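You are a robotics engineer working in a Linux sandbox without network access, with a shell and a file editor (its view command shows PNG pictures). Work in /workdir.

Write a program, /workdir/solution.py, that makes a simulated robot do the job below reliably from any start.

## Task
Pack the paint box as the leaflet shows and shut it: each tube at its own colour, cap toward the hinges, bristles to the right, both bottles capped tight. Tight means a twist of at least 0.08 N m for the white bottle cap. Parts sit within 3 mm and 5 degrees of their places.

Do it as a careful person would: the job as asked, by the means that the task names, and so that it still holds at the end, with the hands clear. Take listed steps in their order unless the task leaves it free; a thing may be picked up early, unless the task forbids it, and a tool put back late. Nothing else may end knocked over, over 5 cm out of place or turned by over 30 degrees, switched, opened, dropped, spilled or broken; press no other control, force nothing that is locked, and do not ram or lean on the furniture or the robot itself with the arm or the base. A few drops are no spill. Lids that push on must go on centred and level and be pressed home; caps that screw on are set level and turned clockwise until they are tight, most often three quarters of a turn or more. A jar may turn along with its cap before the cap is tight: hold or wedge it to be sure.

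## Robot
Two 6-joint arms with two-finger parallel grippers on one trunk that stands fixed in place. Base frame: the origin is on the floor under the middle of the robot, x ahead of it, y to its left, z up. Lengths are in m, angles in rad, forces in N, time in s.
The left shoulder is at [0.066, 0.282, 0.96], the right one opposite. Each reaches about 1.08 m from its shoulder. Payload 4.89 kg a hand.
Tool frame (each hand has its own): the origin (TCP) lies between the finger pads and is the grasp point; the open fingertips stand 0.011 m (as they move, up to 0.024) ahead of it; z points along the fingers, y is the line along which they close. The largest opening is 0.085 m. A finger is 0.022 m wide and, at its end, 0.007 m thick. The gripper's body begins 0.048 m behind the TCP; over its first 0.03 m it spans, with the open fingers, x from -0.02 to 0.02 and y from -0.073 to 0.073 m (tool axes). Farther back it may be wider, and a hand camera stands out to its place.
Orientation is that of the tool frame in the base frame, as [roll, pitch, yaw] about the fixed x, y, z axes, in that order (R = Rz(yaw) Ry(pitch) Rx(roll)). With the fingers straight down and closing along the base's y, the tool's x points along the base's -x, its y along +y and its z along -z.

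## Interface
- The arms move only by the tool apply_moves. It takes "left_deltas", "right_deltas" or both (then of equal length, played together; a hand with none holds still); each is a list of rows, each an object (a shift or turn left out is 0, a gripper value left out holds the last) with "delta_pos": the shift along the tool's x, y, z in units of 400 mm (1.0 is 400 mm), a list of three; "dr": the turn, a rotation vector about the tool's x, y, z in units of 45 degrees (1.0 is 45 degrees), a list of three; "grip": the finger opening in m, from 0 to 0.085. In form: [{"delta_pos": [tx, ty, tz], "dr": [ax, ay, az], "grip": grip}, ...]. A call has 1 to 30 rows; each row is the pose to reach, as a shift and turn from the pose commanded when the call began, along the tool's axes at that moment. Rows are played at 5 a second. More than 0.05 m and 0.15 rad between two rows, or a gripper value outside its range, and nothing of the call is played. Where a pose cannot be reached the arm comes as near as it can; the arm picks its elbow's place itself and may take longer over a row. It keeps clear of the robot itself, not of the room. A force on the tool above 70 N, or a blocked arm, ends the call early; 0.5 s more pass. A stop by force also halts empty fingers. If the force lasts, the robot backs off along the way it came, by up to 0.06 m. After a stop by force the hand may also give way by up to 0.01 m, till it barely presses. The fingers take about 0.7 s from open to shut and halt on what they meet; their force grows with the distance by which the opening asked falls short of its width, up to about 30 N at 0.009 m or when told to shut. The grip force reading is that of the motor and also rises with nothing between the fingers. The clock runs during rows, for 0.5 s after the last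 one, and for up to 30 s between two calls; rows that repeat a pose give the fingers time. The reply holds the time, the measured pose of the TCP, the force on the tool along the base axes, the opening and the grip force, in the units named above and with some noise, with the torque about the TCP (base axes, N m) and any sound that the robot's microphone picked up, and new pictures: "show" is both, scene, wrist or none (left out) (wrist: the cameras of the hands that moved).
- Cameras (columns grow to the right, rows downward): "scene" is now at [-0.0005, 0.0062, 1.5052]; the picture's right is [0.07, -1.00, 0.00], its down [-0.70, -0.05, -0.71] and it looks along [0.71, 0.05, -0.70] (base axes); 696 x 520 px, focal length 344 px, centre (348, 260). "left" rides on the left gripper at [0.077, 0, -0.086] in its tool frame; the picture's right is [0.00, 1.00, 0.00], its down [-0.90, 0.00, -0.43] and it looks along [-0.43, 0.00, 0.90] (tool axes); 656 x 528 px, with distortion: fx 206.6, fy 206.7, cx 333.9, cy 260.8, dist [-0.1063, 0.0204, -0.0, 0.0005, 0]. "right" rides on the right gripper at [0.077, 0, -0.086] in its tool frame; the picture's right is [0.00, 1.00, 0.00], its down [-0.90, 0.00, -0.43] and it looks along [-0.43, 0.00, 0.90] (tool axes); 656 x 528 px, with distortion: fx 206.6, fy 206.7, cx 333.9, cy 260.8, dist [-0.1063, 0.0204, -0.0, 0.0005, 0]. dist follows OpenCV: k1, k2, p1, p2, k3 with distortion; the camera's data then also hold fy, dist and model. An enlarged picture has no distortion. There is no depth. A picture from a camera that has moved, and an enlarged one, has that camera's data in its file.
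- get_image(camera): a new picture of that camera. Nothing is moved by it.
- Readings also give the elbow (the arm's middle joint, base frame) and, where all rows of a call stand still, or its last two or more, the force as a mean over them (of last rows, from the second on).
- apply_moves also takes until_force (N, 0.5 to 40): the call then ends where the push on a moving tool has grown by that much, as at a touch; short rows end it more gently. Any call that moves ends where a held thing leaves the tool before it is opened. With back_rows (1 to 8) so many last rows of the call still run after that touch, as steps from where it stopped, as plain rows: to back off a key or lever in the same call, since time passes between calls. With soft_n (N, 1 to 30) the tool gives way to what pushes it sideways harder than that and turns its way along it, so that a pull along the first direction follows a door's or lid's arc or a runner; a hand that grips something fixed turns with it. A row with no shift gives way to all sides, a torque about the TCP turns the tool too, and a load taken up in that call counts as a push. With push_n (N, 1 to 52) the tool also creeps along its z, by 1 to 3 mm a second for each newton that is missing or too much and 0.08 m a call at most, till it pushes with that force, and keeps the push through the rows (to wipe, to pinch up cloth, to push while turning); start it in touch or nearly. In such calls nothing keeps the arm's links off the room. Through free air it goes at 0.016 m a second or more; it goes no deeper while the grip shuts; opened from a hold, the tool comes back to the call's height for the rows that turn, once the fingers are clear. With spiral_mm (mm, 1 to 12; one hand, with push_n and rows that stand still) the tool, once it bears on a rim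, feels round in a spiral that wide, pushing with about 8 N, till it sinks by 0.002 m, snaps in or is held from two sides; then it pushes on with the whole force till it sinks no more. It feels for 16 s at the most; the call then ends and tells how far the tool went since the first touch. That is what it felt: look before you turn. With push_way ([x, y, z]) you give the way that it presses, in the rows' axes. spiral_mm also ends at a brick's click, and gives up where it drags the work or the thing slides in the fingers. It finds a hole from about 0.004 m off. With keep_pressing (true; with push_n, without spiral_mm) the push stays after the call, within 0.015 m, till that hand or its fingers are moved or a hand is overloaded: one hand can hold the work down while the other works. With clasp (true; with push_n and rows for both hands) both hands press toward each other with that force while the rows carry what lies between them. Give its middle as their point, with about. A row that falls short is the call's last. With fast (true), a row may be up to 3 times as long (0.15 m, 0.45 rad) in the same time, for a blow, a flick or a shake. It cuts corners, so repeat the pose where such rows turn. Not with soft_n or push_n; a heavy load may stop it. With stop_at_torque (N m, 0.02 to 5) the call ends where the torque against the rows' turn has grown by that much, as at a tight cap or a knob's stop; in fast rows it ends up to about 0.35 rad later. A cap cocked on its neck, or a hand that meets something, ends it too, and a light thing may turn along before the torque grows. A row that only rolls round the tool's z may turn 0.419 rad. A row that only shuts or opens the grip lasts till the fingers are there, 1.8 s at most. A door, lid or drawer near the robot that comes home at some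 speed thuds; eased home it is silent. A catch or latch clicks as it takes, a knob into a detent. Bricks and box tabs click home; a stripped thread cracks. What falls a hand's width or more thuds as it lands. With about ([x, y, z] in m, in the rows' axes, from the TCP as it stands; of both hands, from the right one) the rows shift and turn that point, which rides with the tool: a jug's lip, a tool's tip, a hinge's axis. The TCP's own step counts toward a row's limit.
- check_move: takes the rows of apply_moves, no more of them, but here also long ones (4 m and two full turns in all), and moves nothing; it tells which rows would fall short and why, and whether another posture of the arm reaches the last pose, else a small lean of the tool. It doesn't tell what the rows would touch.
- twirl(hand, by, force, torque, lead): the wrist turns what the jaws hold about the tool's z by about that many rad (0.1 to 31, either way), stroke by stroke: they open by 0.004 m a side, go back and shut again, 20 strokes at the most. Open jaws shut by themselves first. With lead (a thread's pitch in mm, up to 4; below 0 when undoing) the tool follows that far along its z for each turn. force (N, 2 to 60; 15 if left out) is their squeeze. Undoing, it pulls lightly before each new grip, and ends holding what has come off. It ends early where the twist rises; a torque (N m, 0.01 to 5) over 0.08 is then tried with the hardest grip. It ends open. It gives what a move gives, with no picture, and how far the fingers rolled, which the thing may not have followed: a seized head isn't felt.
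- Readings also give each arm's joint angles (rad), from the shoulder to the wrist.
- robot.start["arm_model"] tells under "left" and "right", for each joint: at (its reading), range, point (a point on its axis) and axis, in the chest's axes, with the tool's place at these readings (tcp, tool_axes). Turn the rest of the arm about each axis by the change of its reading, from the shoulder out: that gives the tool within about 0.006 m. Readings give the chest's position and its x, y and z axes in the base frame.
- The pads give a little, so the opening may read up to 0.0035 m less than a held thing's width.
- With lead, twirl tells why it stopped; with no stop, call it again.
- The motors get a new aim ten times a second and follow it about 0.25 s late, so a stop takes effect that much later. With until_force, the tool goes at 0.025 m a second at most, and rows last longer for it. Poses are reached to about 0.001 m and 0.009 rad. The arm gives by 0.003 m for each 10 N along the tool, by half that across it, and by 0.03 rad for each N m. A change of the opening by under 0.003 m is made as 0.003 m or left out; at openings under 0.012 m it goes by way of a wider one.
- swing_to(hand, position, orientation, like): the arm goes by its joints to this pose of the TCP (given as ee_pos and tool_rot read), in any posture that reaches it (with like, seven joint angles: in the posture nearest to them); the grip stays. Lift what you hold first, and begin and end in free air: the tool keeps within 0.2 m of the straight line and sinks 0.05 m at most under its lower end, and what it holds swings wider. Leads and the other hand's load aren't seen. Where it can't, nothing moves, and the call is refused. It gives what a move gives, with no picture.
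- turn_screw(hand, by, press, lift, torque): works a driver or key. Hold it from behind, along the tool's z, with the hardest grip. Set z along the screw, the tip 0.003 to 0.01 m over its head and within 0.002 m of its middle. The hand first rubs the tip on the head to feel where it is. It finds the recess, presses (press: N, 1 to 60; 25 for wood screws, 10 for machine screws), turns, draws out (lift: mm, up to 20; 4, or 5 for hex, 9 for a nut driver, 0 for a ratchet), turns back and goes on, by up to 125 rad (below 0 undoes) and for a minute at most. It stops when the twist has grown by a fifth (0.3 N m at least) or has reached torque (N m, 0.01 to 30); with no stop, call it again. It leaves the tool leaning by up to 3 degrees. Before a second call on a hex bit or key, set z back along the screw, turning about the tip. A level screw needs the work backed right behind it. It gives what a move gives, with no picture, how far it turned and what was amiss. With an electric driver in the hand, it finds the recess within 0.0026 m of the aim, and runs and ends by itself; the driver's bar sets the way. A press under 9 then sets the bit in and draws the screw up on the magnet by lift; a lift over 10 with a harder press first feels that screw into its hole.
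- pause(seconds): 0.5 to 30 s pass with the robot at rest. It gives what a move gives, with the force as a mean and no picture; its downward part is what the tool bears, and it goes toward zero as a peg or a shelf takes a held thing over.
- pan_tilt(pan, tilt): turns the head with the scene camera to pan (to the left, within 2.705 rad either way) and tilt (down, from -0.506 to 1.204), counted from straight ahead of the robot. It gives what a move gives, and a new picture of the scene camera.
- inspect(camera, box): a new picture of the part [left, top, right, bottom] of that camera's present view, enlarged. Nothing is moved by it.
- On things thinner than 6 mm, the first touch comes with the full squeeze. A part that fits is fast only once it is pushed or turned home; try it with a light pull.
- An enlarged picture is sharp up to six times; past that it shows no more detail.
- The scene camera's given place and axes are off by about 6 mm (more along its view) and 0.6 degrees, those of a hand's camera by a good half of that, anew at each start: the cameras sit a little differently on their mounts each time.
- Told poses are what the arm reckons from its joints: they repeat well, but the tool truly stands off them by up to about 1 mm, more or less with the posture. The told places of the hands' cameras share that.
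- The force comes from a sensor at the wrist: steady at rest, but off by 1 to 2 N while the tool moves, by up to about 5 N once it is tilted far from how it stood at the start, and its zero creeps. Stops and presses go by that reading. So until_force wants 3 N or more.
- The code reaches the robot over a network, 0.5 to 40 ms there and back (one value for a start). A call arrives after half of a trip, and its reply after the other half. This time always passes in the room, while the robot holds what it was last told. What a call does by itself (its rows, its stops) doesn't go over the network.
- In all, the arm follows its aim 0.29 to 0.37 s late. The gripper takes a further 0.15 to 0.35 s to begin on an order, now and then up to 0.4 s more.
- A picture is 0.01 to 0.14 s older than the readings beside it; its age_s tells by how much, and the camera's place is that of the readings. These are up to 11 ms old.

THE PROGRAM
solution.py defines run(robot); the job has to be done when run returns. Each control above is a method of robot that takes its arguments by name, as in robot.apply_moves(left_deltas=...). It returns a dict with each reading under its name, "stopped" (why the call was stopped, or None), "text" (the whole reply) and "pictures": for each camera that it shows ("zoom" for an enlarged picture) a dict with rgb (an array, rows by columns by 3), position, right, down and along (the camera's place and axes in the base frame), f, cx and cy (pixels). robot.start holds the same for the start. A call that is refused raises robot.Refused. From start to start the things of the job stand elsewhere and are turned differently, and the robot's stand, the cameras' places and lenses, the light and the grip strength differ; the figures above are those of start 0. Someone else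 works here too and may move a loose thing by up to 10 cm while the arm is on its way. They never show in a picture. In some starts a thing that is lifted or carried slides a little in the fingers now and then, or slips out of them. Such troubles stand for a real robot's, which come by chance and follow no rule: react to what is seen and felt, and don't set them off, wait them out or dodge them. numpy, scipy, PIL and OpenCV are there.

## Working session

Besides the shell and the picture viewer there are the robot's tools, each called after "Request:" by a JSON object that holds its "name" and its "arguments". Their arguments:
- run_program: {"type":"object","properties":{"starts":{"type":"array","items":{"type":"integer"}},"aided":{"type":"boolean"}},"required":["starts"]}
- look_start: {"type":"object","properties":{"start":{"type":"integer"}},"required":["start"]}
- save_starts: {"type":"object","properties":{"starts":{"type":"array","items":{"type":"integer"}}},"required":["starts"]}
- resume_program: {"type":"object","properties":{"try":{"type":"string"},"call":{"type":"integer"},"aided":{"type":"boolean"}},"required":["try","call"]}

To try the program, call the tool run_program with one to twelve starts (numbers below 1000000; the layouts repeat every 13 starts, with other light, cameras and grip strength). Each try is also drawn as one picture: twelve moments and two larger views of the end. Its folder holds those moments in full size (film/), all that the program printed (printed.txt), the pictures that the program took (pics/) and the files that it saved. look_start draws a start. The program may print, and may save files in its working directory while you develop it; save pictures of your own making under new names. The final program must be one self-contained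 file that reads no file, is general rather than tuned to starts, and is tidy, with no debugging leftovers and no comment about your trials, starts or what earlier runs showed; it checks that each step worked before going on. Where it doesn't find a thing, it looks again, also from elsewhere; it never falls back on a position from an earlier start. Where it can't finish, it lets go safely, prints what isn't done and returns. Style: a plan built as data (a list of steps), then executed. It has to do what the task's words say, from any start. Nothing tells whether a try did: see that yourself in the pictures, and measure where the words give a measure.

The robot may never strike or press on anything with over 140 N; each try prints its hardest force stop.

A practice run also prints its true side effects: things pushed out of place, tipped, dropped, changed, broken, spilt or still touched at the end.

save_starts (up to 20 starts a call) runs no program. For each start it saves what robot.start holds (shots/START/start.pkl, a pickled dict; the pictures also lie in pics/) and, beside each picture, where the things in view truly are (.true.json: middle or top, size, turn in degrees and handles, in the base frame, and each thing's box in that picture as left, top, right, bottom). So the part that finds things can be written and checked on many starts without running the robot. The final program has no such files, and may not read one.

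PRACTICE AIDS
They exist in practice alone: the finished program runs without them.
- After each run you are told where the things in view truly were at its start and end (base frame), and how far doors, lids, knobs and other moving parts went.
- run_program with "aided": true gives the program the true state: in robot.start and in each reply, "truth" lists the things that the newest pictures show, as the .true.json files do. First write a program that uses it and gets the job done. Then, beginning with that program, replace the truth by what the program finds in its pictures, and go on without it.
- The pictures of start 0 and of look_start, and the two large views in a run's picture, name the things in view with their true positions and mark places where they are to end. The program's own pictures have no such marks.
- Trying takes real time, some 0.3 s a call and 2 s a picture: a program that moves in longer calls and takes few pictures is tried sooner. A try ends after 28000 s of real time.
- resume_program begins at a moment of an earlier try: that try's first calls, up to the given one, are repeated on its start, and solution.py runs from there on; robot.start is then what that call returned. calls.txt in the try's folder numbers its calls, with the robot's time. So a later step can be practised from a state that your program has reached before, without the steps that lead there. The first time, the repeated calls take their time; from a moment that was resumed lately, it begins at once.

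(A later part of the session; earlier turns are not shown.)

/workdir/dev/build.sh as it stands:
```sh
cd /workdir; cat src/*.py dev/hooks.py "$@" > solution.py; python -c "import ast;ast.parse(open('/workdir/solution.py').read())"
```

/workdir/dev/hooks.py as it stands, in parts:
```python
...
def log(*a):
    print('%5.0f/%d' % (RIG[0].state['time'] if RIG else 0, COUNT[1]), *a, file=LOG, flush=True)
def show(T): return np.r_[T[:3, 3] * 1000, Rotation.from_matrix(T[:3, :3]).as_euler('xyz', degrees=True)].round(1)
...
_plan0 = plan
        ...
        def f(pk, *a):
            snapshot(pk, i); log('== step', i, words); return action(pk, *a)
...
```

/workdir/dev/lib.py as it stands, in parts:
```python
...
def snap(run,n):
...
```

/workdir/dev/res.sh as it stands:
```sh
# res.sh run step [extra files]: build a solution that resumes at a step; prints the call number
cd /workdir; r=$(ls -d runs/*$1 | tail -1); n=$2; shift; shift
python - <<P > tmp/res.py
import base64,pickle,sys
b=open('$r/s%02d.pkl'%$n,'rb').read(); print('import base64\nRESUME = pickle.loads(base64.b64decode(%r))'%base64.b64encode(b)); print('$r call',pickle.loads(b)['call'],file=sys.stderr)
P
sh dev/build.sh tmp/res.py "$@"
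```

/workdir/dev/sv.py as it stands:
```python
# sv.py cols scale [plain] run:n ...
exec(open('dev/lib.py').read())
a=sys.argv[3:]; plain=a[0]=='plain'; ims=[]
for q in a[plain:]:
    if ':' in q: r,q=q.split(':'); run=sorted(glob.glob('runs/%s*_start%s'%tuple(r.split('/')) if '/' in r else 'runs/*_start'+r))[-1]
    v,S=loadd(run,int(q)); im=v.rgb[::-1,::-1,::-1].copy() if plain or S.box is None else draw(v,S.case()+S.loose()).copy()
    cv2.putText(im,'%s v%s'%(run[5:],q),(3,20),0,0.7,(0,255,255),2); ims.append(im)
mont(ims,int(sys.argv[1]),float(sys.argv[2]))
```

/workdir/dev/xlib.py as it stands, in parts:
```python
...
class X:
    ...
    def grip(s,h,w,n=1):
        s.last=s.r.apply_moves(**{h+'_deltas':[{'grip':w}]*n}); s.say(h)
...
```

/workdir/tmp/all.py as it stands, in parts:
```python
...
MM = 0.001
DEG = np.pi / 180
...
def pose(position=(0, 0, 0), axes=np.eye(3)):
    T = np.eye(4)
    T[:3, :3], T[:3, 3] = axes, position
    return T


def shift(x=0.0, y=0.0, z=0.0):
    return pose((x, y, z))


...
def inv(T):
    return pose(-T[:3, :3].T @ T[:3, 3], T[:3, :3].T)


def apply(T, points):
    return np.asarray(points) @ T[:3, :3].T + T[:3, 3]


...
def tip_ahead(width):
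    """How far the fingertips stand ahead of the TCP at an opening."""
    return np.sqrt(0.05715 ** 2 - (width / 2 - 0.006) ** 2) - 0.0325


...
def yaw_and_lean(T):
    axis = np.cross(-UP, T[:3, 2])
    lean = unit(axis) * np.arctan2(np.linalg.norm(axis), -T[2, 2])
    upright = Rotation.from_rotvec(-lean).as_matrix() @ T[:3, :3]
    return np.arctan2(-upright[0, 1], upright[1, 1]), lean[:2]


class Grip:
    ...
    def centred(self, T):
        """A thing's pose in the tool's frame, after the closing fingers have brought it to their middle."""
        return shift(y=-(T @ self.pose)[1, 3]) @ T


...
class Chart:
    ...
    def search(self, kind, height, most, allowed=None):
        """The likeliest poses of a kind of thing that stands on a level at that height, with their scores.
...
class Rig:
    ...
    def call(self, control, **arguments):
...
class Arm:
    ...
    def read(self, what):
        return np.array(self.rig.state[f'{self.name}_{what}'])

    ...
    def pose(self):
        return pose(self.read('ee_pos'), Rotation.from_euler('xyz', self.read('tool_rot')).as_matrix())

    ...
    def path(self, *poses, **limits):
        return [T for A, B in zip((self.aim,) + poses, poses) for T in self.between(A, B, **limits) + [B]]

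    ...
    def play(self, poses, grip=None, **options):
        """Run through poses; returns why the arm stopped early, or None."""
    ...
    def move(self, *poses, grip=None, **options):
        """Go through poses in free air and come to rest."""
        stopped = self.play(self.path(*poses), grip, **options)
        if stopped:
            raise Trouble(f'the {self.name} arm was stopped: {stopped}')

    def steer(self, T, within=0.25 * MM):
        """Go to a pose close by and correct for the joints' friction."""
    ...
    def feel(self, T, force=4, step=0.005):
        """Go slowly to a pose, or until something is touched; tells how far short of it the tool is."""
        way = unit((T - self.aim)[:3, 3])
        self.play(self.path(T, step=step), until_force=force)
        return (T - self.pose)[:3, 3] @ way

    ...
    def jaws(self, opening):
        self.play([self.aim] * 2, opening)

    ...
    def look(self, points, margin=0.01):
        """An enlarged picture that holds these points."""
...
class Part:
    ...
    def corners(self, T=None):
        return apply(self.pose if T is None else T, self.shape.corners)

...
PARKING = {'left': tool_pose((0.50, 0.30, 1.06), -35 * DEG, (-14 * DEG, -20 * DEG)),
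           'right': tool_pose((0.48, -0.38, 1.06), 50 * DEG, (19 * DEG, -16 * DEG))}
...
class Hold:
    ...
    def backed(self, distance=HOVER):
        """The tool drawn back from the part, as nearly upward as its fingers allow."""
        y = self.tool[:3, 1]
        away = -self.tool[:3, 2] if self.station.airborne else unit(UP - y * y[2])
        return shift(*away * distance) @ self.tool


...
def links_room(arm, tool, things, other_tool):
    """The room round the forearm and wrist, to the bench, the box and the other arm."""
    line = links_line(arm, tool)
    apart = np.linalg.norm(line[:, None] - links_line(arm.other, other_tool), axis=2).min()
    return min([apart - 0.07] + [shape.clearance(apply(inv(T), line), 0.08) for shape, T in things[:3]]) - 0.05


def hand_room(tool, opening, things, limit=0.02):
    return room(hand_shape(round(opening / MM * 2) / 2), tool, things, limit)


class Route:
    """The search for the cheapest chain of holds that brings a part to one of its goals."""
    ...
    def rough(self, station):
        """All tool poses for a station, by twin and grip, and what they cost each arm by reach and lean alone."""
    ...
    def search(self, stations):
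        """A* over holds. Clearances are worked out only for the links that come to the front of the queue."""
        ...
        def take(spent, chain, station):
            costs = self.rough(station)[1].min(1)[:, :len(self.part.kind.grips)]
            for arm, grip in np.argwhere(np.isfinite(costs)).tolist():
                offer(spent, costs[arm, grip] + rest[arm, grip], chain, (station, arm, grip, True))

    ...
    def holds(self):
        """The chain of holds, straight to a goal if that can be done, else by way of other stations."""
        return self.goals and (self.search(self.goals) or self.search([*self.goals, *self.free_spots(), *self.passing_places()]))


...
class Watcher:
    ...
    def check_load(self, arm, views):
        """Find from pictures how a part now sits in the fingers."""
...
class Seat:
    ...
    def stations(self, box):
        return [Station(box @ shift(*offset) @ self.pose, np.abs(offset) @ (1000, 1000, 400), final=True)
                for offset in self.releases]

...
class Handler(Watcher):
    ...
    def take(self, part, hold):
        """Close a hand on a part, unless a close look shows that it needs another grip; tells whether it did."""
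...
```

```bash
cd /workdir && grep -H "left the tool" runs/*/log.txt | grep -v TROUBLE | cut -c1-120; python dev/sv.py 3 0.6 plain 29:28 29:29 29:30 29:31 29:33 29:35
```

```text
runs/012_start0/log.txt:   68/32    > apply_moves stopped in row 3 (left hand): the held thing left the tool; the comman
runs/019_start8/log.txt:  646/405    > apply_moves stopped in row 5 (right hand): the held thing left the tool; the comm
runs/022_start26/log.txt:  682/445    > apply_moves stopped in row 10 (left hand): the held thing left the tool; the com
runs/022_start29/log.txt:  145/88    > apply_moves stopped in row 2 (left hand): the held thing left the tool; the comma
```

View /workdir/tmp/a.png

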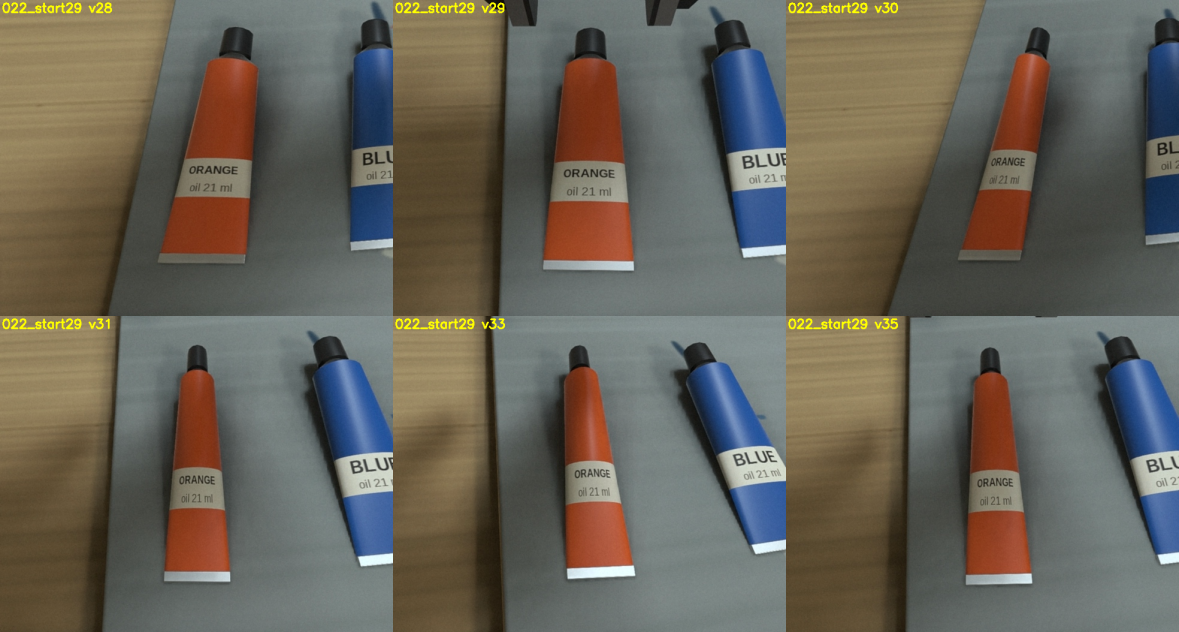

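```bash
cd /workdir && for r in runs/01[7-9]* runs/02*; do [ -f $r/log.txt ] && echo $r $(grep "jaws 17.0" $r/log.txt | head -12 | awk '{print $6"/"$7}'); done; sed -n 84,92p runs/022_start29/calls.txt | cut -c1-260; grep -n -i "tube" runs/022_start29/printed.txt | head -3; ls runs/022_start29 | grep -v pkl; grep -B3 -A3 "left the tool" runs/012_start0/log.txt | cut -c1-160
```

```text
runs/017_start0 9.4/[0. 10.8/[-0.1 9.2/[-0.1 8.9/[-0.4 9.3/[-0.2 8.6/[-0.7 8.5/[-0.7 8.8/[-0.9
runs/017_start4 10.0/[-0.6 8.1/[0. 10.1/[0. 9.8/[-0.7 9.9/[-0.4 10.4/[-0.4 9.1/[-0.1 8.6/[-0.9
runs/017_start5 11.7/[ 8.6/[0.2 9.6/[0.2 12.0/[0.5 9.9/[-0.2 10.3/[-0.4 8.8/[0.5 10.7/[0.3
runs/017_start6 12.5/[-0.2 13.5/[-0.4 14.3/[-0.7 12.2/[-1.3 12.7/[-1. 14.6/[ 14.3/[-1.6 10.5/[-2.2 11.5/[-0.3
runs/018_start1 12.5/[0. 14.3/[-0.2 13.7/[-0.1 12.9/[ 12.3/[ 14.4/[-0.1 10.4/[0.4
runs/018_start11
runs/018_start7 11.4/[-0.3 12.2/[-0.1 10.9/[0. 11.3/[0.2 10.8/[-0.5 11.3/[-0.4 11.0/[-0.3 11.1/[-0.1
runs/018_start8
runs/019_start1 12.4/[-0.1 13.7/[-0.2 13.8/[-0.2 13.3/[ 12.6/[-0.3 13.3/[-0.7 11.7/[0.
runs/019_start12
runs/019_start3 9.7/[-0.5 12.4/[-0.7 12.1/[ 10.0/[0.3 8.7/[-0.3 9.4/[-0.6 10.1/[-1.3 11.1/[-1.1
runs/019_start8 15.0/[ 13.4/[ 14.9/[ 14.0/[0.3 13.4/[-0.2 14.7/[0.7 14.2/[1.5 12.4/[
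runs/020_start1 14.7/[0.1 14.4/[-0.3
runs/021_start16 12.3/[0.1 13.9/[ 13.8/[0.1 12.5/[ 11.4/[0.1 11.3/[ 13.1/[0.2 11.2/[0.4
runs/021_start21 12.0/[ 12.4/[ 12.5/[-0.9 11.4/[ 9.8/[-0.2 11.2/[ 12.4/[ 11.2/[-0.2 10.5/[
runs/021_start24
runs/021_start25 8.8/[ 9.6/[-0.5
runs/022_start26 13.6/[ 12.7/[-0.5 11.9/[0.1 12.5/[ 12.3/[-0.3 13.3/[-0.2 10.2/[-0.2 14.1/[-0.4
runs/022_start29 8.7/[ 9.5/[-0.4 11.5/[0.1 1.7/[0.2 0.1/[0.3 0.0/[0.2 0.1/[0.4 0.0/[0.3 0.0/[-0.2 0.0/[0.3 0.1/[0.7 0.0/[0.5
runs/022_start37 9.8/[ 12.0/[0. 11.6/[ 9.9/[0.6 11.6/[0.7 9.0/[0.4 9.1/[0.9 11.4/[1.3
runs/022_start38 9.5/[-0.6 9.3/[-0.8 9.2/[-0.3 8.2/[-0.3 8.7/[0.1 8.2/[-0.4 8.0/[ 8.5/[-0.7
84 137.1 s inspect
85 138.7 s apply_moves
86 139.8 s apply_moves
87 141.9 s apply_moves
88 144.6 s apply_moves
89 146.1 s apply_moves
90 147.4 s apply_moves
91 148.9 s pause
92 150.4 s apply_moves
1:the fingers did not close on the orange tube
2:the fingers did not close on the orange tube
3:the fingers did not close on the orange tube
calls.txt
film
film.png
log.txt
pics
printed.txt
solution.py
   60/25   settled v12 white tube [59, 52, 66] [ 0.1 -0.2 -0.1 -0.   0.   0.1]
   66/30   feel False [-0.2 -0.4 -0.1] [-0.1  0.1  0.8]
   68/31   jaws 17.0 -> 18.4 2.4 [0.1 0.3 1.8]
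   68/32    > apply_moves stopped in row 3 (left hand): the held thing left the tool; the commanded pose is now the measured one
   68/32 TROUBLE the left arm was stopped: stopped in row 3 (left hand): the held thing left the tool; the commanded pose is now the measured one [59, 52, 66]
```

```bash
cd /workdir && for r in runs/022* runs/019_start8; do echo $r $(grep "jaws 17.0" $r/log.txt | head -8 | awk '{print $5"/"$6}'); done; cat > tmp/x.py <<'E'
def _exp(pk):
    S = pk.scene
    ramps = {'orange': [23, 20, 17, 14, 11], 'crimson': [25, 22, 19, 16, 13, 10], 'violet': [24, 21, 18, 15, 12], 'blue': [17, 14, 11], 'umber': [15, 12]}
    for name, ramp in ramps.items():
        part = S.tubes[name]
        hold = Route(S, pk.rig.arms, part, _plan0(S)[5][3].stations(S.box)).holds()[0]
        pk.grasp = lambda *a: None
        pk.take(part, hold); arm = hold.arm
        arm.steer(hold.backed(0.028), 0.7 * MM); arm.feel(hold.tool, 5)
        for o in ramp:
            arm.jaws(o * MM)
            pk.rig.call('pause', seconds=0.5); log('     then', round(arm.width * 1000, 2), arm.read('gripper_force'))
        arm.jaws(hold.opening); arm.move(hold.backed()); arm.look(part.corners())
def plan(scene): return [('x', _exp)]
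E
sh dev/res.sh 022_start29 5 tmp/x.py
```

```text
runs/022_start26 20.7/13.6 20.4/12.7 20.4/11.9 20.7/12.5 20.7/12.3 20.4/13.3 20.4/10.2 20.4/14.1
runs/022_start29 19.3/8.7 19.3/9.5 19.3/11.5 25.6/1.7 17.6/0.1 17.6/0.0 17.6/0.1 17.6/0.0
runs/022_start37 19.8/9.8 20.5/12.0 20.5/11.6 19.8/9.9 19.8/11.6 19.8/9.0 19.8/9.1 19.8/11.4
runs/022_start38 19.9/9.5 20.4/9.3 19.9/9.2 20.4/8.2 19.9/8.7 19.5/8.2 20.4/8.0 20.4/8.5
runs/019_start8 20.5/15.0 20.2/13.4 20.5/14.9 20.5/14.0 20.2/13.4 20.5/14.7 20.5/14.2 20.2/12.4runs/022_start29 call 80
```

Request:
{"name": "resume_program", "arguments": {"try": "022_start29", "call": 80, "aided": true}}

```text
start 29: the program ran to its end; ended at 248 s after 91 calls; force stops 0; side effects: paints orange broken; paints crimson broken; paints violet broken; paints blue broken; paints umber broken; picture: runs/023_start29/film.png
truly, at the start (base frame, m): walnut paint box middle [0.813, 0.015, 0.771], turned -88.0 degrees; small white paint tube middle [0.864, 0.354, 0.758], turned -83.0 degrees; small yellow paint tube middle [0.726, 0.289, 0.758], turned -83.0 degrees; small ochre paint tube middle [0.867, 0.232, 0.758], turned -88.0 degrees; small orange paint tube middle [0.722, 0.41, 0.758], turned -93.0 degrees; small crimson paint tube middle [0.865, 0.292, 0.758], turned -93.0 degrees; small violet paint tube middle [0.727, 0.228, 0.758], turned -93.0 degrees; small blue paint tube middle [0.724, 0.35, 0.758], turned -88.0 degrees; small umber paint tube middle [0.862, 0.414, 0.758], turned -88.0 degrees; tube keeper bar middle [0.665, 0.011, 0.759], turned -88.0 degrees; box divider middle [0.904, -0.378, 0.767], turned -88.0 degrees; box dipper middle [0.612, -0.262, 0.756], turned -89.0 degrees;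 square medium bottle middle [0.924, -0.197, 0.777], turned -88.0 degrees; square medium bottle middle [0.967, -0.28, 0.777], turned 13.0 degrees; short black brush middle [0.692, -0.294, 0.768], turned -88.0 degrees; short black brush middle [0.732, -0.293, 0.768], turned -88.0 degrees
truly, at the end (base frame, m): walnut paint box middle [0.813, 0.015, 0.771], turned -88.0 degrees; small white paint tube middle [0.855, 0.141, 0.764], turned -88.0 degrees; small yellow paint tube middle [0.857, 0.106, 0.764], turned -89.0 degrees; small ochre paint tube middle [0.857, 0.069, 0.764], turned -88.0 degrees; small orange paint tube middle [0.722, 0.411, 0.758], turned -93.0 degrees; small crimson paint tube middle [0.866, 0.293, 0.758], turned -93.0 degrees; small violet paint tube middle [0.727, 0.228, 0.758], turned -93.0 degrees; small blue paint tube middle [0.724, 0.349, 0.758], turned -89.0 degrees; small umber paint tube middle [0.862, 0.415, 0.758], turned -88.0 degrees; tube keeper bar middle [0.665, 0.011, 0.759], turned -88.0 degrees; box divider middle [0.904, -0.378, 0.767], turned -88.0 degrees; box dipper middle [0.612, -0.262, 0.756], turned -89.0 degrees; square medium bottle middle [0.924, -0.197, 0.777], turned -88.0 degrees; square medium bottle middle [0.967, -0.28, 0.777], turned 13.0 degrees; short black brush middle [0.692, -0.294, 0.769], turned -88.0 degrees; short black brush middle [0.732, -0.293, 0.769], turned -88.0 degrees
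```

```bash
cd /workdir && cut -c1-140 runs/023_start29/log.txt | grep -v "err\|route"
```

```text
  137/84   settled v2 orange tube [92, 92, 92] [-0.1  0.9  1.9  0.8  1.5 -0.2]
  142/87   feel 0.2 [0.1 0.5 0.2] [ 0.  -0.2  0.6]
  144/88   jaws 23.0 -> 23.2 0.2 [ 0.  -0.2  0.3]
  144/89      then 23.2 0.1
  146/90    > apply_moves stopped in row 2 (left hand): the held thing left the tool; the commanded pose is now the measured one
  146/90   jaws 20.0 -> 28.8 1.0 [ 0.2 -0.4  0.3]
  147/91      then 19.6 0.2
  148/92   jaws 17.0 -> 17.3 0.8 [ 0.2 -0.2  0.2]
  149/93      then 17.3 0.5
  152/94   jaws 14.0 -> 16.4 11.9 [ 0.  -0.1  0.5]
  153/95      then 16.4 12.3
  155/96   jaws 11.0 -> 14.0 16.2 [ 0.  -0.1  0.4]
  156/97      then 14.0 16.3
  157/98   jaws 33.5 -> 34.0 0.1 [ 0.1 -0.1  0.5]
  162/104   settled v5 crimson tube [88, 88, 87] [-0.3  0.  -0.5 -0.   0.   0.1]
  165/106   feel -0.3 [ 0.3  0.3 -0.3] [-0.4  0.1  0.4]
  167/107   jaws 25.0 -> 24.8 0.1 [-0.2  0.2  0.6]
  168/108      then 24.8 0.1
  170/109   jaws 22.0 -> 22.0 0.1 [-0.2  0.1  0.6]
  171/110      then 22.0 0.1
  172/111   jaws 19.0 -> 20.9 7.8 [-0.2  0.1  0.7]
  174/112      then 20.9 7.7
  175/113   jaws 16.0 -> 17.6 8.2 [-0.2  0.2  0.8]
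  176/114      then 17.6 8.9
  178/115   jaws 13.0 -> 15.7 15.0 [-0.5  0.2  0.6]
  179/116      then 15.7 14.9
  181/117   jaws 10.0 -> 12.8 14.5 [-0.2  0.1  0.5]
  182/118      then 12.8 14.3
  184/119   jaws 33.5 -> 33.7 0.1 [0.1 0.1 0.6]
  188/125   settled v8 violet tube [88, 88, 87] [-0.9 -0.  -0.4 -0.   0.   0. ]
  192/127   feel 0.3 [0.3 0.3 0.3] [0.  0.  0.7]
  194/128   jaws 24.0 -> 23.6 0.1 [0.1 0.1 0.4]
  195/129      then 23.6 0.0
  196/130   jaws 21.0 -> 21.2 1.5 [0.2 0.2 0.2]
  197/131      then 21.2 1.8
  199/132    > apply_moves stopped in row 2 (left hand): the held thing left the tool; the commanded pose is now the measured one
  199/132   jaws 18.0 -> 18.7 1.2 [0.1 0.1 0.7]
  200/133      then 18.7 0.8
  202/134   jaws 15.0 -> 16.7 7.3 [0.  0.1 0.6]
  203/135      then 16.7 7.2
  204/136   jaws 12.0 -> 14.8 15.5 [0.1 0.  0.6]
  205/137      then 14.8 15.6
  207/138   jaws 33.5 -> 33.7 0.0 [-0.1 -0.1  0.7]
  211/144   settled v11 blue tube [88, 88, 87] [-0.1  0.4  1.6  0.2  1.5  0. ]
  215/146   feel 0.1 [ 0.  -0.2  0.1] [-0.2  0.3  0.7]
  216/147   jaws 17.0 -> 19.3 11.1 [-0.4  0.4  0.9]
  217/148      then 19.3 10.8
  219/149   jaws 14.0 -> 16.7 14.3 [-0.2  0.3  0.8]
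  220/150      then 16.7 14.9
  222/151   jaws 11.0 -> 14.0 15.8 [-0.2  0.1  0.8]
  223/152      then 14.0 16.1
  224/153   jaws 33.5 -> 34.0 0.0 [0.  0.4 0.7]
  229/159   settled v14 umber tube [89, 89, 89] [-0.   0.3 -0.5 -0.   0.   0.1]
  234/162   feel -0.2 [ 0.6  0.3 -0.2] [-0.1  0.1  0.8]
  236/163   jaws 15.0 -> 16.7 8.2 [-0.2  0.   0.8]
  237/164      then 16.7 8.3
  239/165   jaws 12.0 -> 15.7 19.4 [-0.3 -0.2  0.9]
  240/166      then 15.7 18.4
  241/167   jaws 33.5 -> 33.7 0.0 [-0.2  0.   0.6]
  248/171   jaws 85.0 -> 85.1 0.0 [0.4 0.5 0.1]
```

```bash
cd /workdir && cat > tmp/x.py <<'E'
def _exp(pk):
    S = pk.scene
    ramps = {'crimson': [23, 20], 'orange': [23, 20], 'violet': [0], 'blue': [19], 'umber': [20]}
    for name, ramp in ramps.items():
        part = S.tubes[name]
        hold = Route(S, pk.rig.arms, part, _plan0(S)[5][3].stations(S.box)).holds()[0]
        pk.grasp = lambda *a: None
        pk.take(part, hold); arm = hold.arm
        if name == 'violet':
            hold.tool = shift(*part.pose[:3, 1] * 0.0195) @ hold.tool
        arm.steer(hold.backed(0.028), 0.7 * MM); arm.feel(hold.tool, 5)
        for o in ramp:
            arm.jaws(o * MM)
            pk.rig.call('pause', seconds=0.5); log('     then', round(arm.width * 1000, 2), arm.read('gripper_force'))
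        arm.look(part.corners())
        arm.play(arm.path(hold.backed())); log('     lifted', round(arm.width * 1000, 2), arm.read('gripper_force')); arm.look(part.corners(hold.backed() @ inv(hold.tool) @ part.pose))
        arm.feel(hold.tool, 4)
        arm.jaws(hold.opening); arm.move(hold.backed()); arm.look(part.corners())
def plan(scene): return [('x', _exp)]
E
sh dev/res.sh 022_start29 5 tmp/x.py
```

```text
runs/022_start29 call 80
```

Request:
{"name": "resume_program", "arguments": {"try": "022_start29", "call": 80, "aided": true}}

```text
start 29: the program ran to its end; ended at 225 s after 84 calls; force stops 0; side effects: paints orange broken; paints crimson broken; paints violet broken; picture: runs/024_start29/film.png
truly, at the start (base frame, m): walnut paint box middle [0.813, 0.015, 0.771], turned -88.0 degrees; small white paint tube middle [0.864, 0.354, 0.758], turned -83.0 degrees; small yellow paint tube middle [0.726, 0.289, 0.758], turned -83.0 degrees; small ochre paint tube middle [0.867, 0.232, 0.758], turned -88.0 degrees; small orange paint tube middle [0.722, 0.41, 0.758], turned -93.0 degrees; small crimson paint tube middle [0.865, 0.292, 0.758], turned -93.0 degrees; small violet paint tube middle [0.727, 0.228, 0.758], turned -93.0 degrees; small blue paint tube middle [0.724, 0.35, 0.758], turned -88.0 degrees; small umber paint tube middle [0.862, 0.414, 0.758], turned -88.0 degrees; tube keeper bar middle [0.665, 0.011, 0.759], turned -88.0 degrees; box divider middle [0.904, -0.378, 0.767], turned -88.0 degrees; box dipper middle [0.612, -0.262, 0.756], turned -89.0 degrees; square medium bottle middle [0.924, -0.197, 0.777], turned -88.0 degrees; square medium bottle middle [0.967, -0.28, 0.777], turned 13.0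 degrees; short black brush middle [0.692, -0.294, 0.768], turned -88.0 degrees; short black brush middle [0.732, -0.293, 0.768], turned -88.0 degrees
truly, at the end (base frame, m): walnut paint box middle [0.813, 0.015, 0.771], turned -88.0 degrees; small white paint tube middle [0.855, 0.141, 0.764], turned -88.0 degrees; small yellow paint tube middle [0.857, 0.106, 0.764], turned -89.0 degrees; small ochre paint tube middle [0.857, 0.069, 0.764], turned -88.0 degrees; small orange paint tube middle [0.722, 0.41, 0.758], turned -94.0 degrees; small crimson paint tube middle [0.865, 0.292, 0.758], turned -94.0 degrees; small violet paint tube middle [0.727, 0.228, 0.758], turned -93.0 degrees; small blue paint tube middle [0.724, 0.35, 0.758], turned -88.0 degrees; small umber paint tube middle [0.862, 0.415, 0.758], turned -88.0 degrees; tube keeper bar middle [0.665, 0.011, 0.759], turned -88.0 degrees; box divider middle [0.904, -0.378, 0.767], turned -88.0 degrees; box dipper middle [0.612, -0.262, 0.756], turned -89.0 degrees; square medium bottle middle [0.924, -0.197, 0.777], turned -88.0 degrees; square medium bottle middle [0.967, -0.28, 0.777], turned 13.0 degrees; short black brush middle [0.692, -0.294, 0.769], turned -88.0 degrees; short black brush middle [0.732, -0.293, 0.769], turned -88.0 degrees
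```

```bash
cd /workdir && cut -c1-140 runs/024_start29/log.txt | grep -v "err\|route"
```

```text
  138/84   settled v2 crimson tube [89, 89, 88] [-0.1  0.1 -0.5  0.   0.   0.1]
  142/87   feel -0.3 [ 0.7 -0.3 -0.3] [ 0.1 -0.1  0.4]
  144/88   jaws 23.0 -> 23.2 0.0 [0.1 0.  0.3]
  145/89      then 23.2 0.1
  146/90   jaws 20.0 -> 17.6 28.4 [-0.4 -0.1  0.5]
  147/91      then 20.3 0.2
  148/93    > apply_moves stopped in row 1 (left hand): the held thing left the tool; the commanded pose is now the measured one
  148/93      lifted 20.3 0.0
  150/95   feel 0.0 [-0.2 -0.2 -0. ] [0.  0.5 0.6]
  151/96   jaws 33.5 -> 33.1 0.1 [0.1 0.5 0.7]
  156/102   settled v7 orange tube [88, 88, 87] [-0.   1.   2.3  0.8  1.5 -0.1]
  159/104   feel 0.0 [-0.6  0.1  0. ] [0.1 0.  0.5]
  161/105   jaws 23.0 -> 23.2 0.1 [0.  0.  0.5]
  162/106      then 23.2 0.1
  163/107   jaws 20.0 -> 18.0 29.4 [-0.2  0.   1. ]
  164/108      then 20.3 0.0
  165/110    > apply_moves stopped in row 1 (left hand): the held thing left the tool; the commanded pose is now the measured one
  165/110      lifted 20.3 0.0
  166/112   feel 0.0 [ 0.1 -0.1  0. ] [0.  0.3 0.5]
  168/113   jaws 33.5 -> 33.7 0.1 [0.2 0.  0.4]
  172/119   settled v12 violet tube [88, 87, 87] [-0.5  0.2 -0.3 -0.  -0.  -0. ]
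  176/121   feel 0.2 [0.4 0.2 0.2] [ 0.1 -0.1  0.4]
  178/122   jaws 0.0 -> 6.8 41.0 [0.1 0.  0.4]
  179/123      then 5.9 40.3
  180/125      lifted 5.9 39.8
  183/127   feel -0.0 [ 0.2  0.2 -0. ] [0.2 0.3 1.3]
  185/128   jaws 33.5 -> 34.0 0.1 [0.  0.2 0.4]
  188/134   settled v17 blue tube [87, 87, 86] [-0.1  0.3  1.6  0.2  1.5  0.1]
  192/136   feel -0.0 [-0.   0.4 -0. ] [ 0.2 -0.1  0.5]
  194/137   jaws 19.0 -> 21.2 6.9 [0.2 0.2 0.6]
  195/138      then 21.2 6.7
  196/140      lifted 21.2 6.5
  199/142   feel 0.2 [-0.   0.4  0.2] [-0.1 -0.2  0. ]
  200/143   jaws 33.5 -> 33.7 0.0 [ 0.2 -0.2  0.5]
  205/149   settled v22 umber tube [85, 85, 84] [ 0.2  0.3 -0.3 -0.   0.   0.1]
  211/153   feel 0.1 [-0.1  0.4  0.1] [0.1 0.2 0.6]
  212/154   jaws 20.0 -> 21.2 4.9 [0.1 0.3 0.7]
  213/155      then 21.2 4.7
  215/157      lifted 21.2 4.6
  217/159   feel 0.2 [0.1 0.4 0.2] [0.1 0.  0.5]
  219/160   jaws 33.5 -> 33.7 0.0 [-0.1  0.2  0.6]
  225/164   jaws 85.0 -> 85.1 0.2 [ 0.4  0.6 -0.1]
```

```bash
cd /workdir && cat > tmp/x.py <<'E'
def _exp(pk):
    S = pk.scene
    ramps = {'orange': 19, 'crimson': 18, 'violet': 17, 'blue': 19.5, 'umber': 20}
    for name, o in ramps.items():
        part = S.tubes[name]
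        hold = Route(S, pk.rig.arms, part, _plan0(S)[5][3].stations(S.box)).holds()[0]
        pk.grasp = lambda *a: None
        pk.take(part, hold); arm = hold.arm
        arm.steer(hold.backed(0.028), 0.7 * MM); arm.feel(hold.tool, 5); out = []
        for k in range(12):
            arm.play([arm.aim] * 2, (33.5, 28.5, 25.5)[k % 3] * MM)
            arm.play([arm.aim] * 2, o * MM); out.append('%.1f/%.0f' % (arm.width * 1000, arm.read('gripper_force')))
        log(name, o, *out)
        arm.held, arm.held_width, arm.in_hand = part, arm.width, hold.grip.centred(inv(arm.pose) @ part.pose)
        try:
            up = shift(z=0.08) @ hold.tool
            arm.move(up, shift(y=-0.2) @ up, up, hold.backed()); part.pose = arm.pose @ arm.in_hand
            pk.check_load(arm, [arm.look(part.corners())])
        except Trouble: pass
        arm.feel(hold.tool, 4); arm.held = None
        arm.jaws(hold.opening); arm.move(hold.backed())
def plan(scene): return [('x', _exp)]
E
sh dev/res.sh 022_start29 5 tmp/x.py
```

```text
runs/022_start29 call 80
```

Request:
{"name": "resume_program", "arguments": {"try": "022_start29", "call": 80, "aided": true}}

```text
start 29: the program ran to its end; ended at 416 s after 180 calls; force stops 0; side effects: paints crimson broken; paints violet broken; paints blue broken; picture: runs/025_start29/film.png
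truly, at the start (base frame, m): walnut paint box middle [0.813, 0.015, 0.771], turned -88.0 degrees; small white paint tube middle [0.864, 0.354, 0.758], turned -83.0 degrees; small yellow paint tube middle [0.726, 0.289, 0.758], turned -83.0 degrees; small ochre paint tube middle [0.867, 0.232, 0.758], turned -88.0 degrees; small orange paint tube middle [0.722, 0.41, 0.758], turned -93.0 degrees; small crimson paint tube middle [0.865, 0.292, 0.758], turned -93.0 degrees; small violet paint tube middle [0.727, 0.228, 0.758], turned -93.0 degrees; small blue paint tube middle [0.724, 0.35, 0.758], turned -88.0 degrees; small umber paint tube middle [0.862, 0.414, 0.758], turned -88.0 degrees; tube keeper bar middle [0.665, 0.011, 0.759], turned -88.0 degrees; box divider middle [0.904, -0.378, 0.767], turned -88.0 degrees; box dipper middle [0.612, -0.262, 0.756], turned -89.0 degrees; square medium bottle middle [0.924, -0.197, 0.777], turned -88.0 degrees; square medium bottle middle [0.967, -0.28, 0.777], turned 13.0 degrees; short black brush middle [0.692, -0.294, 0.768], turned -88.0 degrees; short black brush middle [0.732, -0.293, 0.768], turned -88.0 degrees
truly, at the end (base frame, m): walnut paint box middle [0.814, 0.016, 0.771], turned -89.0 degrees; small white paint tube middle [0.857, 0.142, 0.764], turned -88.0 degrees; small yellow paint tube middle [0.858, 0.106, 0.764], turned -89.0 degrees; small ochre paint tube middle [0.859, 0.069, 0.764], turned -88.0 degrees; small orange paint tube middle [0.722, 0.41, 0.758], turned -93.0 degrees; small crimson paint tube middle [0.865, 0.293, 0.758], turned -93.0 degrees; small violet paint tube middle [0.727, 0.228, 0.758], turned -93.0 degrees; small blue paint tube middle [0.724, 0.35, 0.758],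 turned -88.0 degrees; small umber paint tube middle [0.862, 0.414, 0.758], turned -89.0 degrees; tube keeper bar middle [0.665, 0.011, 0.759], turned -88.0 degrees; box divider middle [0.904, -0.378, 0.767], turned -88.0 degrees; box dipper middle [0.612, -0.262, 0.756], turned -89.0 degrees; square medium bottle middle [0.924, -0.197, 0.777], turned -88.0 degrees; square medium bottle middle [0.967, -0.28, 0.777], turned 13.0 degrees; short black brush middle [0.692, -0.294, 0.769], turned -88.0 degrees; short black brush middle [0.732, -0.293, 0.769], turned -88.0 degrees
```

```bash
cd /workdir && cut -c1-170 runs/025_start29/log.txt | grep -v " err \[.*\]$\|route\|feel\|jaws" ; grep load runs/025_start29/log.txt
```

```text
  137/84   settled v2 orange tube [88, 88, 87] [ 0.   0.7  2.1  0.8  1.5 -0.1]
  151/93    > apply_moves stopped in row 2 (left hand): the held thing left the tool; the commanded pose is now the measured one
  181/113 orange 19 20.9/8 19.6/0 19.6/0 19.6/3 19.6/1 19.6/1 19.6/0 19.6/2 19.6/1 19.6/0 19.6/0 19.6/2
  194/122   settled v5 crimson tube [80, 80, 77] [-0.3  0.4 -0.3  0.   0.   0. ]
  208/130    > apply_moves stopped in row 2 (left hand): the held thing left the tool; the commanded pose is now the measured one
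  235/148 crimson 18 19.6/9 19.6/6 27.5/0 18.4/1 18.4/0 18.4/0 18.4/0 18.4/0 18.4/0 18.4/0 18.4/0 18.4/0
  239/150 TROUBLE the crimson tube is not seen in the fingers [80, 77] [25, 22]
  250/157   settled v8 violet tube [88, 88, 88] [-0.6  0.  -0.2 -0.   0.   0.1]
  257/161    > apply_moves stopped in row 2 (left hand): the held thing left the tool; the commanded pose is now the measured one
  291/183 violet 17 23.6/1 16.7/1 17.3/0 17.3/0 17.3/0 17.3/0 17.3/0 17.3/0 17.3/0 17.3/0 17.3/0 17.3/0
  296/185 TROUBLE the violet tube is not seen in the fingers [88, 88] [16, 25]
  307/192   settled v11 blue tube [88, 88, 88] [-0.3  0.5  1.4  0.2  1.5 -0.1]
  318/198    > apply_moves stopped in row 2 (left hand): the held thing left the tool; the commanded pose is now the measured one
  347/218 blue 19.5 21.6/6 19.6/0 20.0/0 20.0/0 20.0/0 20.0/0 20.0/0 20.0/0 20.0/0 20.0/0 20.0/0 20.0/0
  351/220 TROUBLE the blue tube is not seen in the fingers [88, 88] [14, 30]
  362/227   settled v14 umber tube [87, 87, 86] [ 0.2  0.5 -0.4 -0.   0.   0.1]
  400/253 umber 20 21.2/4 21.2/4 21.2/4 21.2/4 21.2/4 21.2/4 21.2/5 21.2/4 21.2/4 21.2/4 21.2/4 21.2/4
  185/115   load v3 [60, 60] [-0.2 -1.   0.1 -0.  -0.   0.1] err [ 0.8 -0.6  0.4]
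  405/255   load v15 [87, 88] [ 0.2  0.1  0.2 -0.  -0.   0.2] err [1.2 0.7 0.3]
```

```bash
cd /workdir && cat > tmp/x.py <<'E'
def _exp(pk):
    S = pk.scene
    ramps = {'orange': 19, 'crimson': 18, 'violet': 17, 'blue': 19.5, 'umber': 20}
    for name, o in ramps.items():
        part = S.tubes[name]
        hold = Route(S, pk.rig.arms, part, _plan0(S)[5][3].stations(S.box)).holds()[0]
        pk.grasp = lambda *a: None
        pk.take(part, hold); arm = hold.arm
        arm.steer(hold.backed(0.028), 0.7 * MM); arm.feel(hold.tool, 5); out = []
        P = apply(inv(arm.pose) @ part.pose, part.shape.points); P = P[(np.abs(P[:, 0]) < .011) & (P[:, 2] < tip_ahead(.021))]; log('predicted', np.ptp(P[:, 1]) * 1000)
        for k in range(12):
            arm.play([arm.aim] * 2, (33.5, 28.5, 25.5, 23.7)[k % (4 if name == 'umber' else 3)] * MM); w = arm.width; t = pk.rig.state['time']
            arm.play([arm.aim], o * MM); out.append('%.1f>%.1f/%.0f(%.1fs)' % (w * 1000, arm.width * 1000, arm.read('gripper_force'), pk.rig.state['time'] - t))
            pk.rig.call('pause', seconds=0.5); out[-1] += '%.1f/%.0f' % (arm.width * 1000, arm.read('gripper_force'))
        log(name, o, *out)
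        arm.jaws(hold.opening); arm.move(hold.backed())
def plan(scene): return [('x', _exp)]
E
sh dev/res.sh 022_start29 5 tmp/x.py
```

```text
runs/022_start29 call 80
```

Request:
{"name": "resume_program", "arguments": {"try": "022_start29", "call": 80}}

```text
start 29: the program ran to its end; ended at 434 s after 234 calls; force stops 0; side effects: paints crimson broken; paints violet broken; picture: runs/026_start29/film.png
truly, at the start (base frame, m): walnut paint box middle [0.813, 0.015, 0.771], turned -88.0 degrees; small white paint tube middle [0.864, 0.354, 0.758], turned -83.0 degrees; small yellow paint tube middle [0.726, 0.289, 0.758], turned -83.0 degrees; small ochre paint tube middle [0.867, 0.232, 0.758], turned -88.0 degrees; small orange paint tube middle [0.722, 0.41, 0.758], turned -93.0 degrees; small crimson paint tube middle [0.865, 0.292, 0.758], turned -93.0 degrees; small violet paint tube middle [0.727, 0.228, 0.758], turned -93.0 degrees; small blue paint tube middle [0.724, 0.35, 0.758], turned -88.0 degrees; small umber paint tube middle [0.862, 0.414, 0.758], turned -88.0 degrees; tube keeper bar middle [0.665, 0.011, 0.759], turned -88.0 degrees; box divider middle [0.904, -0.378, 0.767], turned -88.0 degrees; box dipper middle [0.612, -0.262, 0.756], turned -89.0 degrees; square medium bottle middle [0.924, -0.197, 0.777], turned -88.0 degrees; square medium bottle middle [0.967, -0.28, 0.777], turned 13.0 degrees; short black brush middle [0.692, -0.294, 0.768], turned -88.0 degrees; short black brush middle [0.732, -0.293, 0.768], turned -88.0 degrees
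truly, at the end (base frame, m): walnut paint box middle [0.813, 0.015, 0.771], turned -88.0 degrees; small white paint tube middle [0.855, 0.141, 0.764], turned -88.0 degrees; small yellow paint tube middle [0.857, 0.106, 0.764], turned -89.0 degrees; small ochre paint tube middle [0.857, 0.069, 0.764], turned -88.0 degrees; small orange paint tube middle [0.722, 0.41, 0.758], turned -94.0 degrees; small crimson paint tube middle [0.866, 0.293, 0.758], turned -93.0 degrees; small violet paint tube middle [0.727, 0.227, 0.758], turned -94.0 degrees; small blue paint tube middle [0.724, 0.35, 0.758], turned -88.0 degrees; small umber paint tube middle [0.862, 0.414, 0.758], turned -89.0 degrees; tube keeper bar middle [0.665, 0.011, 0.759], turned -88.0 degrees; box divider middle [0.904, -0.378, 0.767], turned -88.0 degrees; box dipper middle [0.612, -0.262, 0.756], turned -89.0 degrees; square medium bottle middle [0.924, -0.197, 0.777], turned -88.0 degrees; square medium bottle middle [0.967, -0.28, 0.777], turned 13.0 degrees; short black brush middle [0.692, -0.294, 0.769], turned -88.0 degrees; short black brush middle [0.732, -0.293, 0.769], turned -88.0 degrees
```

```bash
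cd /workdir && cut -c1-420 runs/026_start29/log.txt | grep -v " err \[.*\]$\|route\|feel\|jaws\|settled"
```

```text
  144/89 predicted 21.495479256765364
  155/97    > apply_moves stopped in row 1 (left hand): the held thing left the tool; the commanded pose is now the measured one
  191/125 orange 19 33.1>20.3/9(1.5s)20.3/8 28.8>20.9/5(1.3s)20.9/6 25.2>19.6/0(2.0s)19.6/1 33.1>19.6/1(1.7s)19.6/1 28.4>19.6/0(1.3s)19.6/0 25.6>19.6/0(1.1s)19.6/0 33.7>19.6/0(1.3s)19.6/0 28.4>19.3/2(1.7s)19.3/3 25.2>19.6/1(1.5s)19.6/1 33.1>19.6/0(1.3s)19.6/1 28.4>19.6/0(1.3s)19.6/0 25.6>19.6/0(1.3s)19.6/0
  201/133 predicted 21.49547077491153
  205/135    > apply_moves stopped in row 1 (left hand): the held thing left the tool; the commanded pose is now the measured one
  249/169 crimson 18 33.7>26.5/1(2.5s)18.0/0 28.8>18.0/0(1.3s)18.0/0 25.9>18.0/0(1.4s)18.0/0 34.0>18.0/0(1.3s)18.0/0 28.8>18.0/0(1.3s)18.0/0 25.9>18.0/0(1.3s)18.0/0 34.0>18.0/0(1.3s)18.0/0 28.8>18.0/0(1.3s)18.0/0 25.9>18.0/0(1.3s)18.0/0 34.0>18.0/0(1.3s)18.0/0 28.8>18.0/0(1.4s)18.0/0 25.9>18.0/0(1.3s)18.0/0
  262/180 predicted 21.295771315996213
  309/216 violet 17 34.0>18.4/7(2.1s)18.4/7 28.8>18.7/5(1.1s)18.7/4 25.2>25.6/0(2.4s)17.6/0 33.7>17.6/0(1.3s)17.6/0 28.4>17.6/0(1.5s)17.6/0 25.6>17.6/0(1.1s)17.6/0 33.7>17.6/0(1.3s)17.6/0 28.4>17.6/0(1.1s)17.6/0 25.6>17.6/0(1.3s)17.6/0 33.7>17.6/0(1.5s)17.6/0 28.4>17.6/0(1.7s)17.6/0 25.6>17.6/0(1.3s)17.6/0
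  322/227 predicted 21.49513989560202
  325/229    > apply_moves stopped in row 1 (left hand): the held thing left the tool; the commanded pose is now the measured one
  368/263 blue 19.5 33.7>26.5/1(2.0s)20.0/0 28.8>20.0/0(1.3s)20.0/0 25.9>20.0/0(1.1s)20.0/0 34.0>20.0/0(1.3s)20.0/0 28.8>20.0/0(1.3s)20.0/0 25.9>20.0/0(1.1s)20.0/0 34.0>20.0/0(1.3s)20.0/0 28.8>20.0/0(1.3s)20.0/0 25.9>20.0/0(1.3s)20.0/0 34.0>20.0/0(1.3s)20.0/0 28.8>20.0/0(1.3s)20.0/0 25.9>20.0/0(1.3s)20.0/0
  381/274 predicted 21.495361126364784
  427/310 umber 20 34.0>21.2/3(1.4s)21.2/4 28.8>21.2/4(1.3s)21.2/4 25.9>21.2/4(1.3s)21.2/4 23.9>21.2/4(1.6s)21.2/4 34.0>21.2/4(1.3s)21.2/4 28.8>21.2/4(1.3s)21.2/4 25.9>21.2/4(1.3s)21.2/4 23.9>21.2/4(1.6s)21.2/4 34.0>21.2/4(1.3s)21.2/4 28.8>21.2/4(1.3s)21.2/4 25.9>21.2/4(1.3s)21.2/4 23.9>21.2/3(1.7s)21.2/4
```

```bash
cd /workdir && python - <<'E'
import glob,re,numpy as np
for f in sorted(glob.glob('runs/01[5-9]*/log.txt')+glob.glob('runs/02*/log.txt')):
    step='';n=0;out=[]
    for l in open(f):
        if '== step' in l: step=l.split('step')[1].strip()[:28]
        m=re.search(r'load v(\d+) \[.*?\] \[(.*?)\]',l)
        if m:
            n+=1; a=np.array(m[2].split(),float)
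            if np.abs(a[:3]).max()>2.2 or np.abs(a[3:]).max()>4: out.append('   %s v%s %s'%(step,m[1],a))
    print(f,n); print('\n'.join(out)) if out else 0
E
```

```text
runs/015_start4/log.txt 6
runs/016_start4/log.txt 2
   9 lay the keeper bar over th v2 [-2.5 -0.2 -8.6 -0.  -0.5  0.2]
   9 lay the keeper bar over th v3 [ 4.   0.1  7.4  0.  -0.5 -0. ]
runs/017_start0/log.txt 20
runs/017_start4/log.txt 36
runs/017_start5/log.txt 36
runs/017_start6/log.txt 21
   9 lay the umber tube in its  v59 [ 0.2  0.   4.   0.  -5.3  0. ]
runs/018_start1/log.txt 14
runs/018_start11/log.txt 0
runs/018_start7/log.txt 20
runs/018_start8/log.txt 0
runs/019_start1/log.txt 14
runs/019_start12/log.txt 0
runs/019_start3/log.txt 35
runs/019_start8/log.txt 26
   5 lay the orange tube in its v61 [ 2.4  0.4  1.9  0.1 -4.1  0.2]
   10 lay the keeper bar over t v111 [11.   0.3 -2.3  0.3 -0.3 -0.1]
runs/020_start1/log.txt 2
runs/021_start16/log.txt 20
runs/021_start21/log.txt 42
runs/021_start24/log.txt 0
runs/021_start25/log.txt 4
runs/022_start26/log.txt 32
runs/022_start29/log.txt 6
runs/022_start37/log.txt 36
   10 lay the keeper bar over t v97 [-2.5 -0.1 -2.  -0.3 -0.3 -0. ]
   10 lay the keeper bar over t v99 [ 2.4 -0.2  0.1 -0.2  0.   0.1]
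runs/022_start38/log.txt 41
   10 lay the keeper bar over t v86 [-0.7  0.2  2.4 -0.4  5.  -0.1]
runs/023_start29/log.txt 0
runs/024_start29/log.txt 0
runs/025_start29/log.txt 2
runs/026_start29/log.txt 0
```

```bash
cd /workdir && cat > tmp/t2.py <<'E'
__name__='x'; exec(open('dev/t34.py').read())
pk=snap('022_start37',19); S=pk.scene; _,_,b,seat=plan(S)[19]
print(show(inv(S.bench)@S.box),S.lid/DEG)
for p in S.brushes+S.caps+S.bottles+[S.divider,S.bar]: print(p.name,show(inv(S.box)@p.pose))
R=Route(S,pk.rig.arms,b,seat.stations(S.box)); st=R.goals[0]; tools,c=R.rough(st)
names=['bench','box','lid']+[p.name for p in S.parts if p is not b]
for a,t,g in sorted(np.argwhere(np.isfinite(c)).tolist(),key=lambda k:c[tuple(k)])[:14]:
      T=tools[t,g]; y,l=yaw_and_lean(T)
      print(a,t,g,'c%.1f y%.0f'%(c[a,t,g],y/DEG),(l/DEG).round(),'links %.0f'%(1000*links_room(R.arms[a],T,R.things,PARKING[R.arms[a].other.name])),[(n,round(1000*r,1)) for n,th in zip(names,R.things) for r in [hand_room(T,R.grips[g].width+.0025,[th])] if r<.003],R.hold(st,a,g,False) is not None)
E
python tmp/t2.py
```

```text
[-0.23 11.93 -0.74  0.   -0.   -0.64] 94.88444287658227
brush [-74.08 -27.99  29.86  -0.04  -0.58  -0.28]
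brush [-74.45 -54.05  31.24  -0.04  -1.43   0.83]
brush [305.49 -94.44  17.76  -0.     0.     1.27]
cap [ 83.49 -54.13  52.92   1.03  -1.53   0.48]
cap [129.05 -54.41  53.21   1.56  -1.2    0.52]
bottle [ 84.06 -54.44  31.47   0.02  -0.36   0.16]
bottle [128.59 -53.74  31.24   0.02   0.     0.47]
divider [ 10.48 -54.29  21.26  -0.19  -0.02  -0.31]
keeper bar [ 0.43 12.9  27.58  0.    0.03  0.13]
0 0 135 c0.3 y88 [-0. -0.] links 30 [('box', np.float64(-3.7)), ('brush', np.float64(2.3))] False
0 0 25 c0.3 y-92 [-0. -0.] links 30 [('box', np.float64(-3.7)), ('brush', np.float64(2.3))] False
0 0 140 c0.4 y88 [-10.   0.] links 30 [('box', np.float64(-3.7)), ('brush', np.float64(2.3))] False
0 0 130 c0.4 y88 [10. -0.] links 30 [('box', np.float64(-3.7)), ('brush', np.float64(2.5))] False
1 0 130 c0.4 y88 [10. -0.] links 30 [('box', np.float64(-3.7)), ('brush', np.float64(2.5))] False
0 0 30 c0.4 y-92 [10. -0.] links 30 [('box', np.float64(-3.7)), ('brush', np.float64(2.5))] False
1 0 30 c0.4 y-92 [10. -0.] links 30 [('box', np.float64(-3.7)), ('brush', np.float64(2.5))] False
0 0 20 c0.4 y-92 [-10.   0.] links 30 [('box', np.float64(-3.7)), ('brush', np.float64(2.3))] False
1 0 135 c0.5 y88 [-0. -0.] links 30 [('box', np.float64(-3.7)), ('brush', np.float64(2.3))] False
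1 0 25 c0.5 y-92 [-0. -0.] links 30 [('box', np.float64(-3.7)), ('brush', np.float64(2.3))] False
0 0 145 c0.5 y88 [-20.   1.] links 30 [('box', np.float64(-3.7)), ('brush', np.float64(2.4))] False
0 0 125 c0.5 y88 [20. -1.] links 30 [('box', np.float64(-3.7)), ('brush', np.float64(2.5))] False
1 0 125 c0.5 y88 [20. -1.] links 30 [('box', np.float64(-3.7)), ('brush', np.float64(2.5))] False
0 0 35 c0.6 y-92 [20. -1.] links 30 [('box', np.float64(-3.7)), ('brush', np.float64(2.5))] False
```

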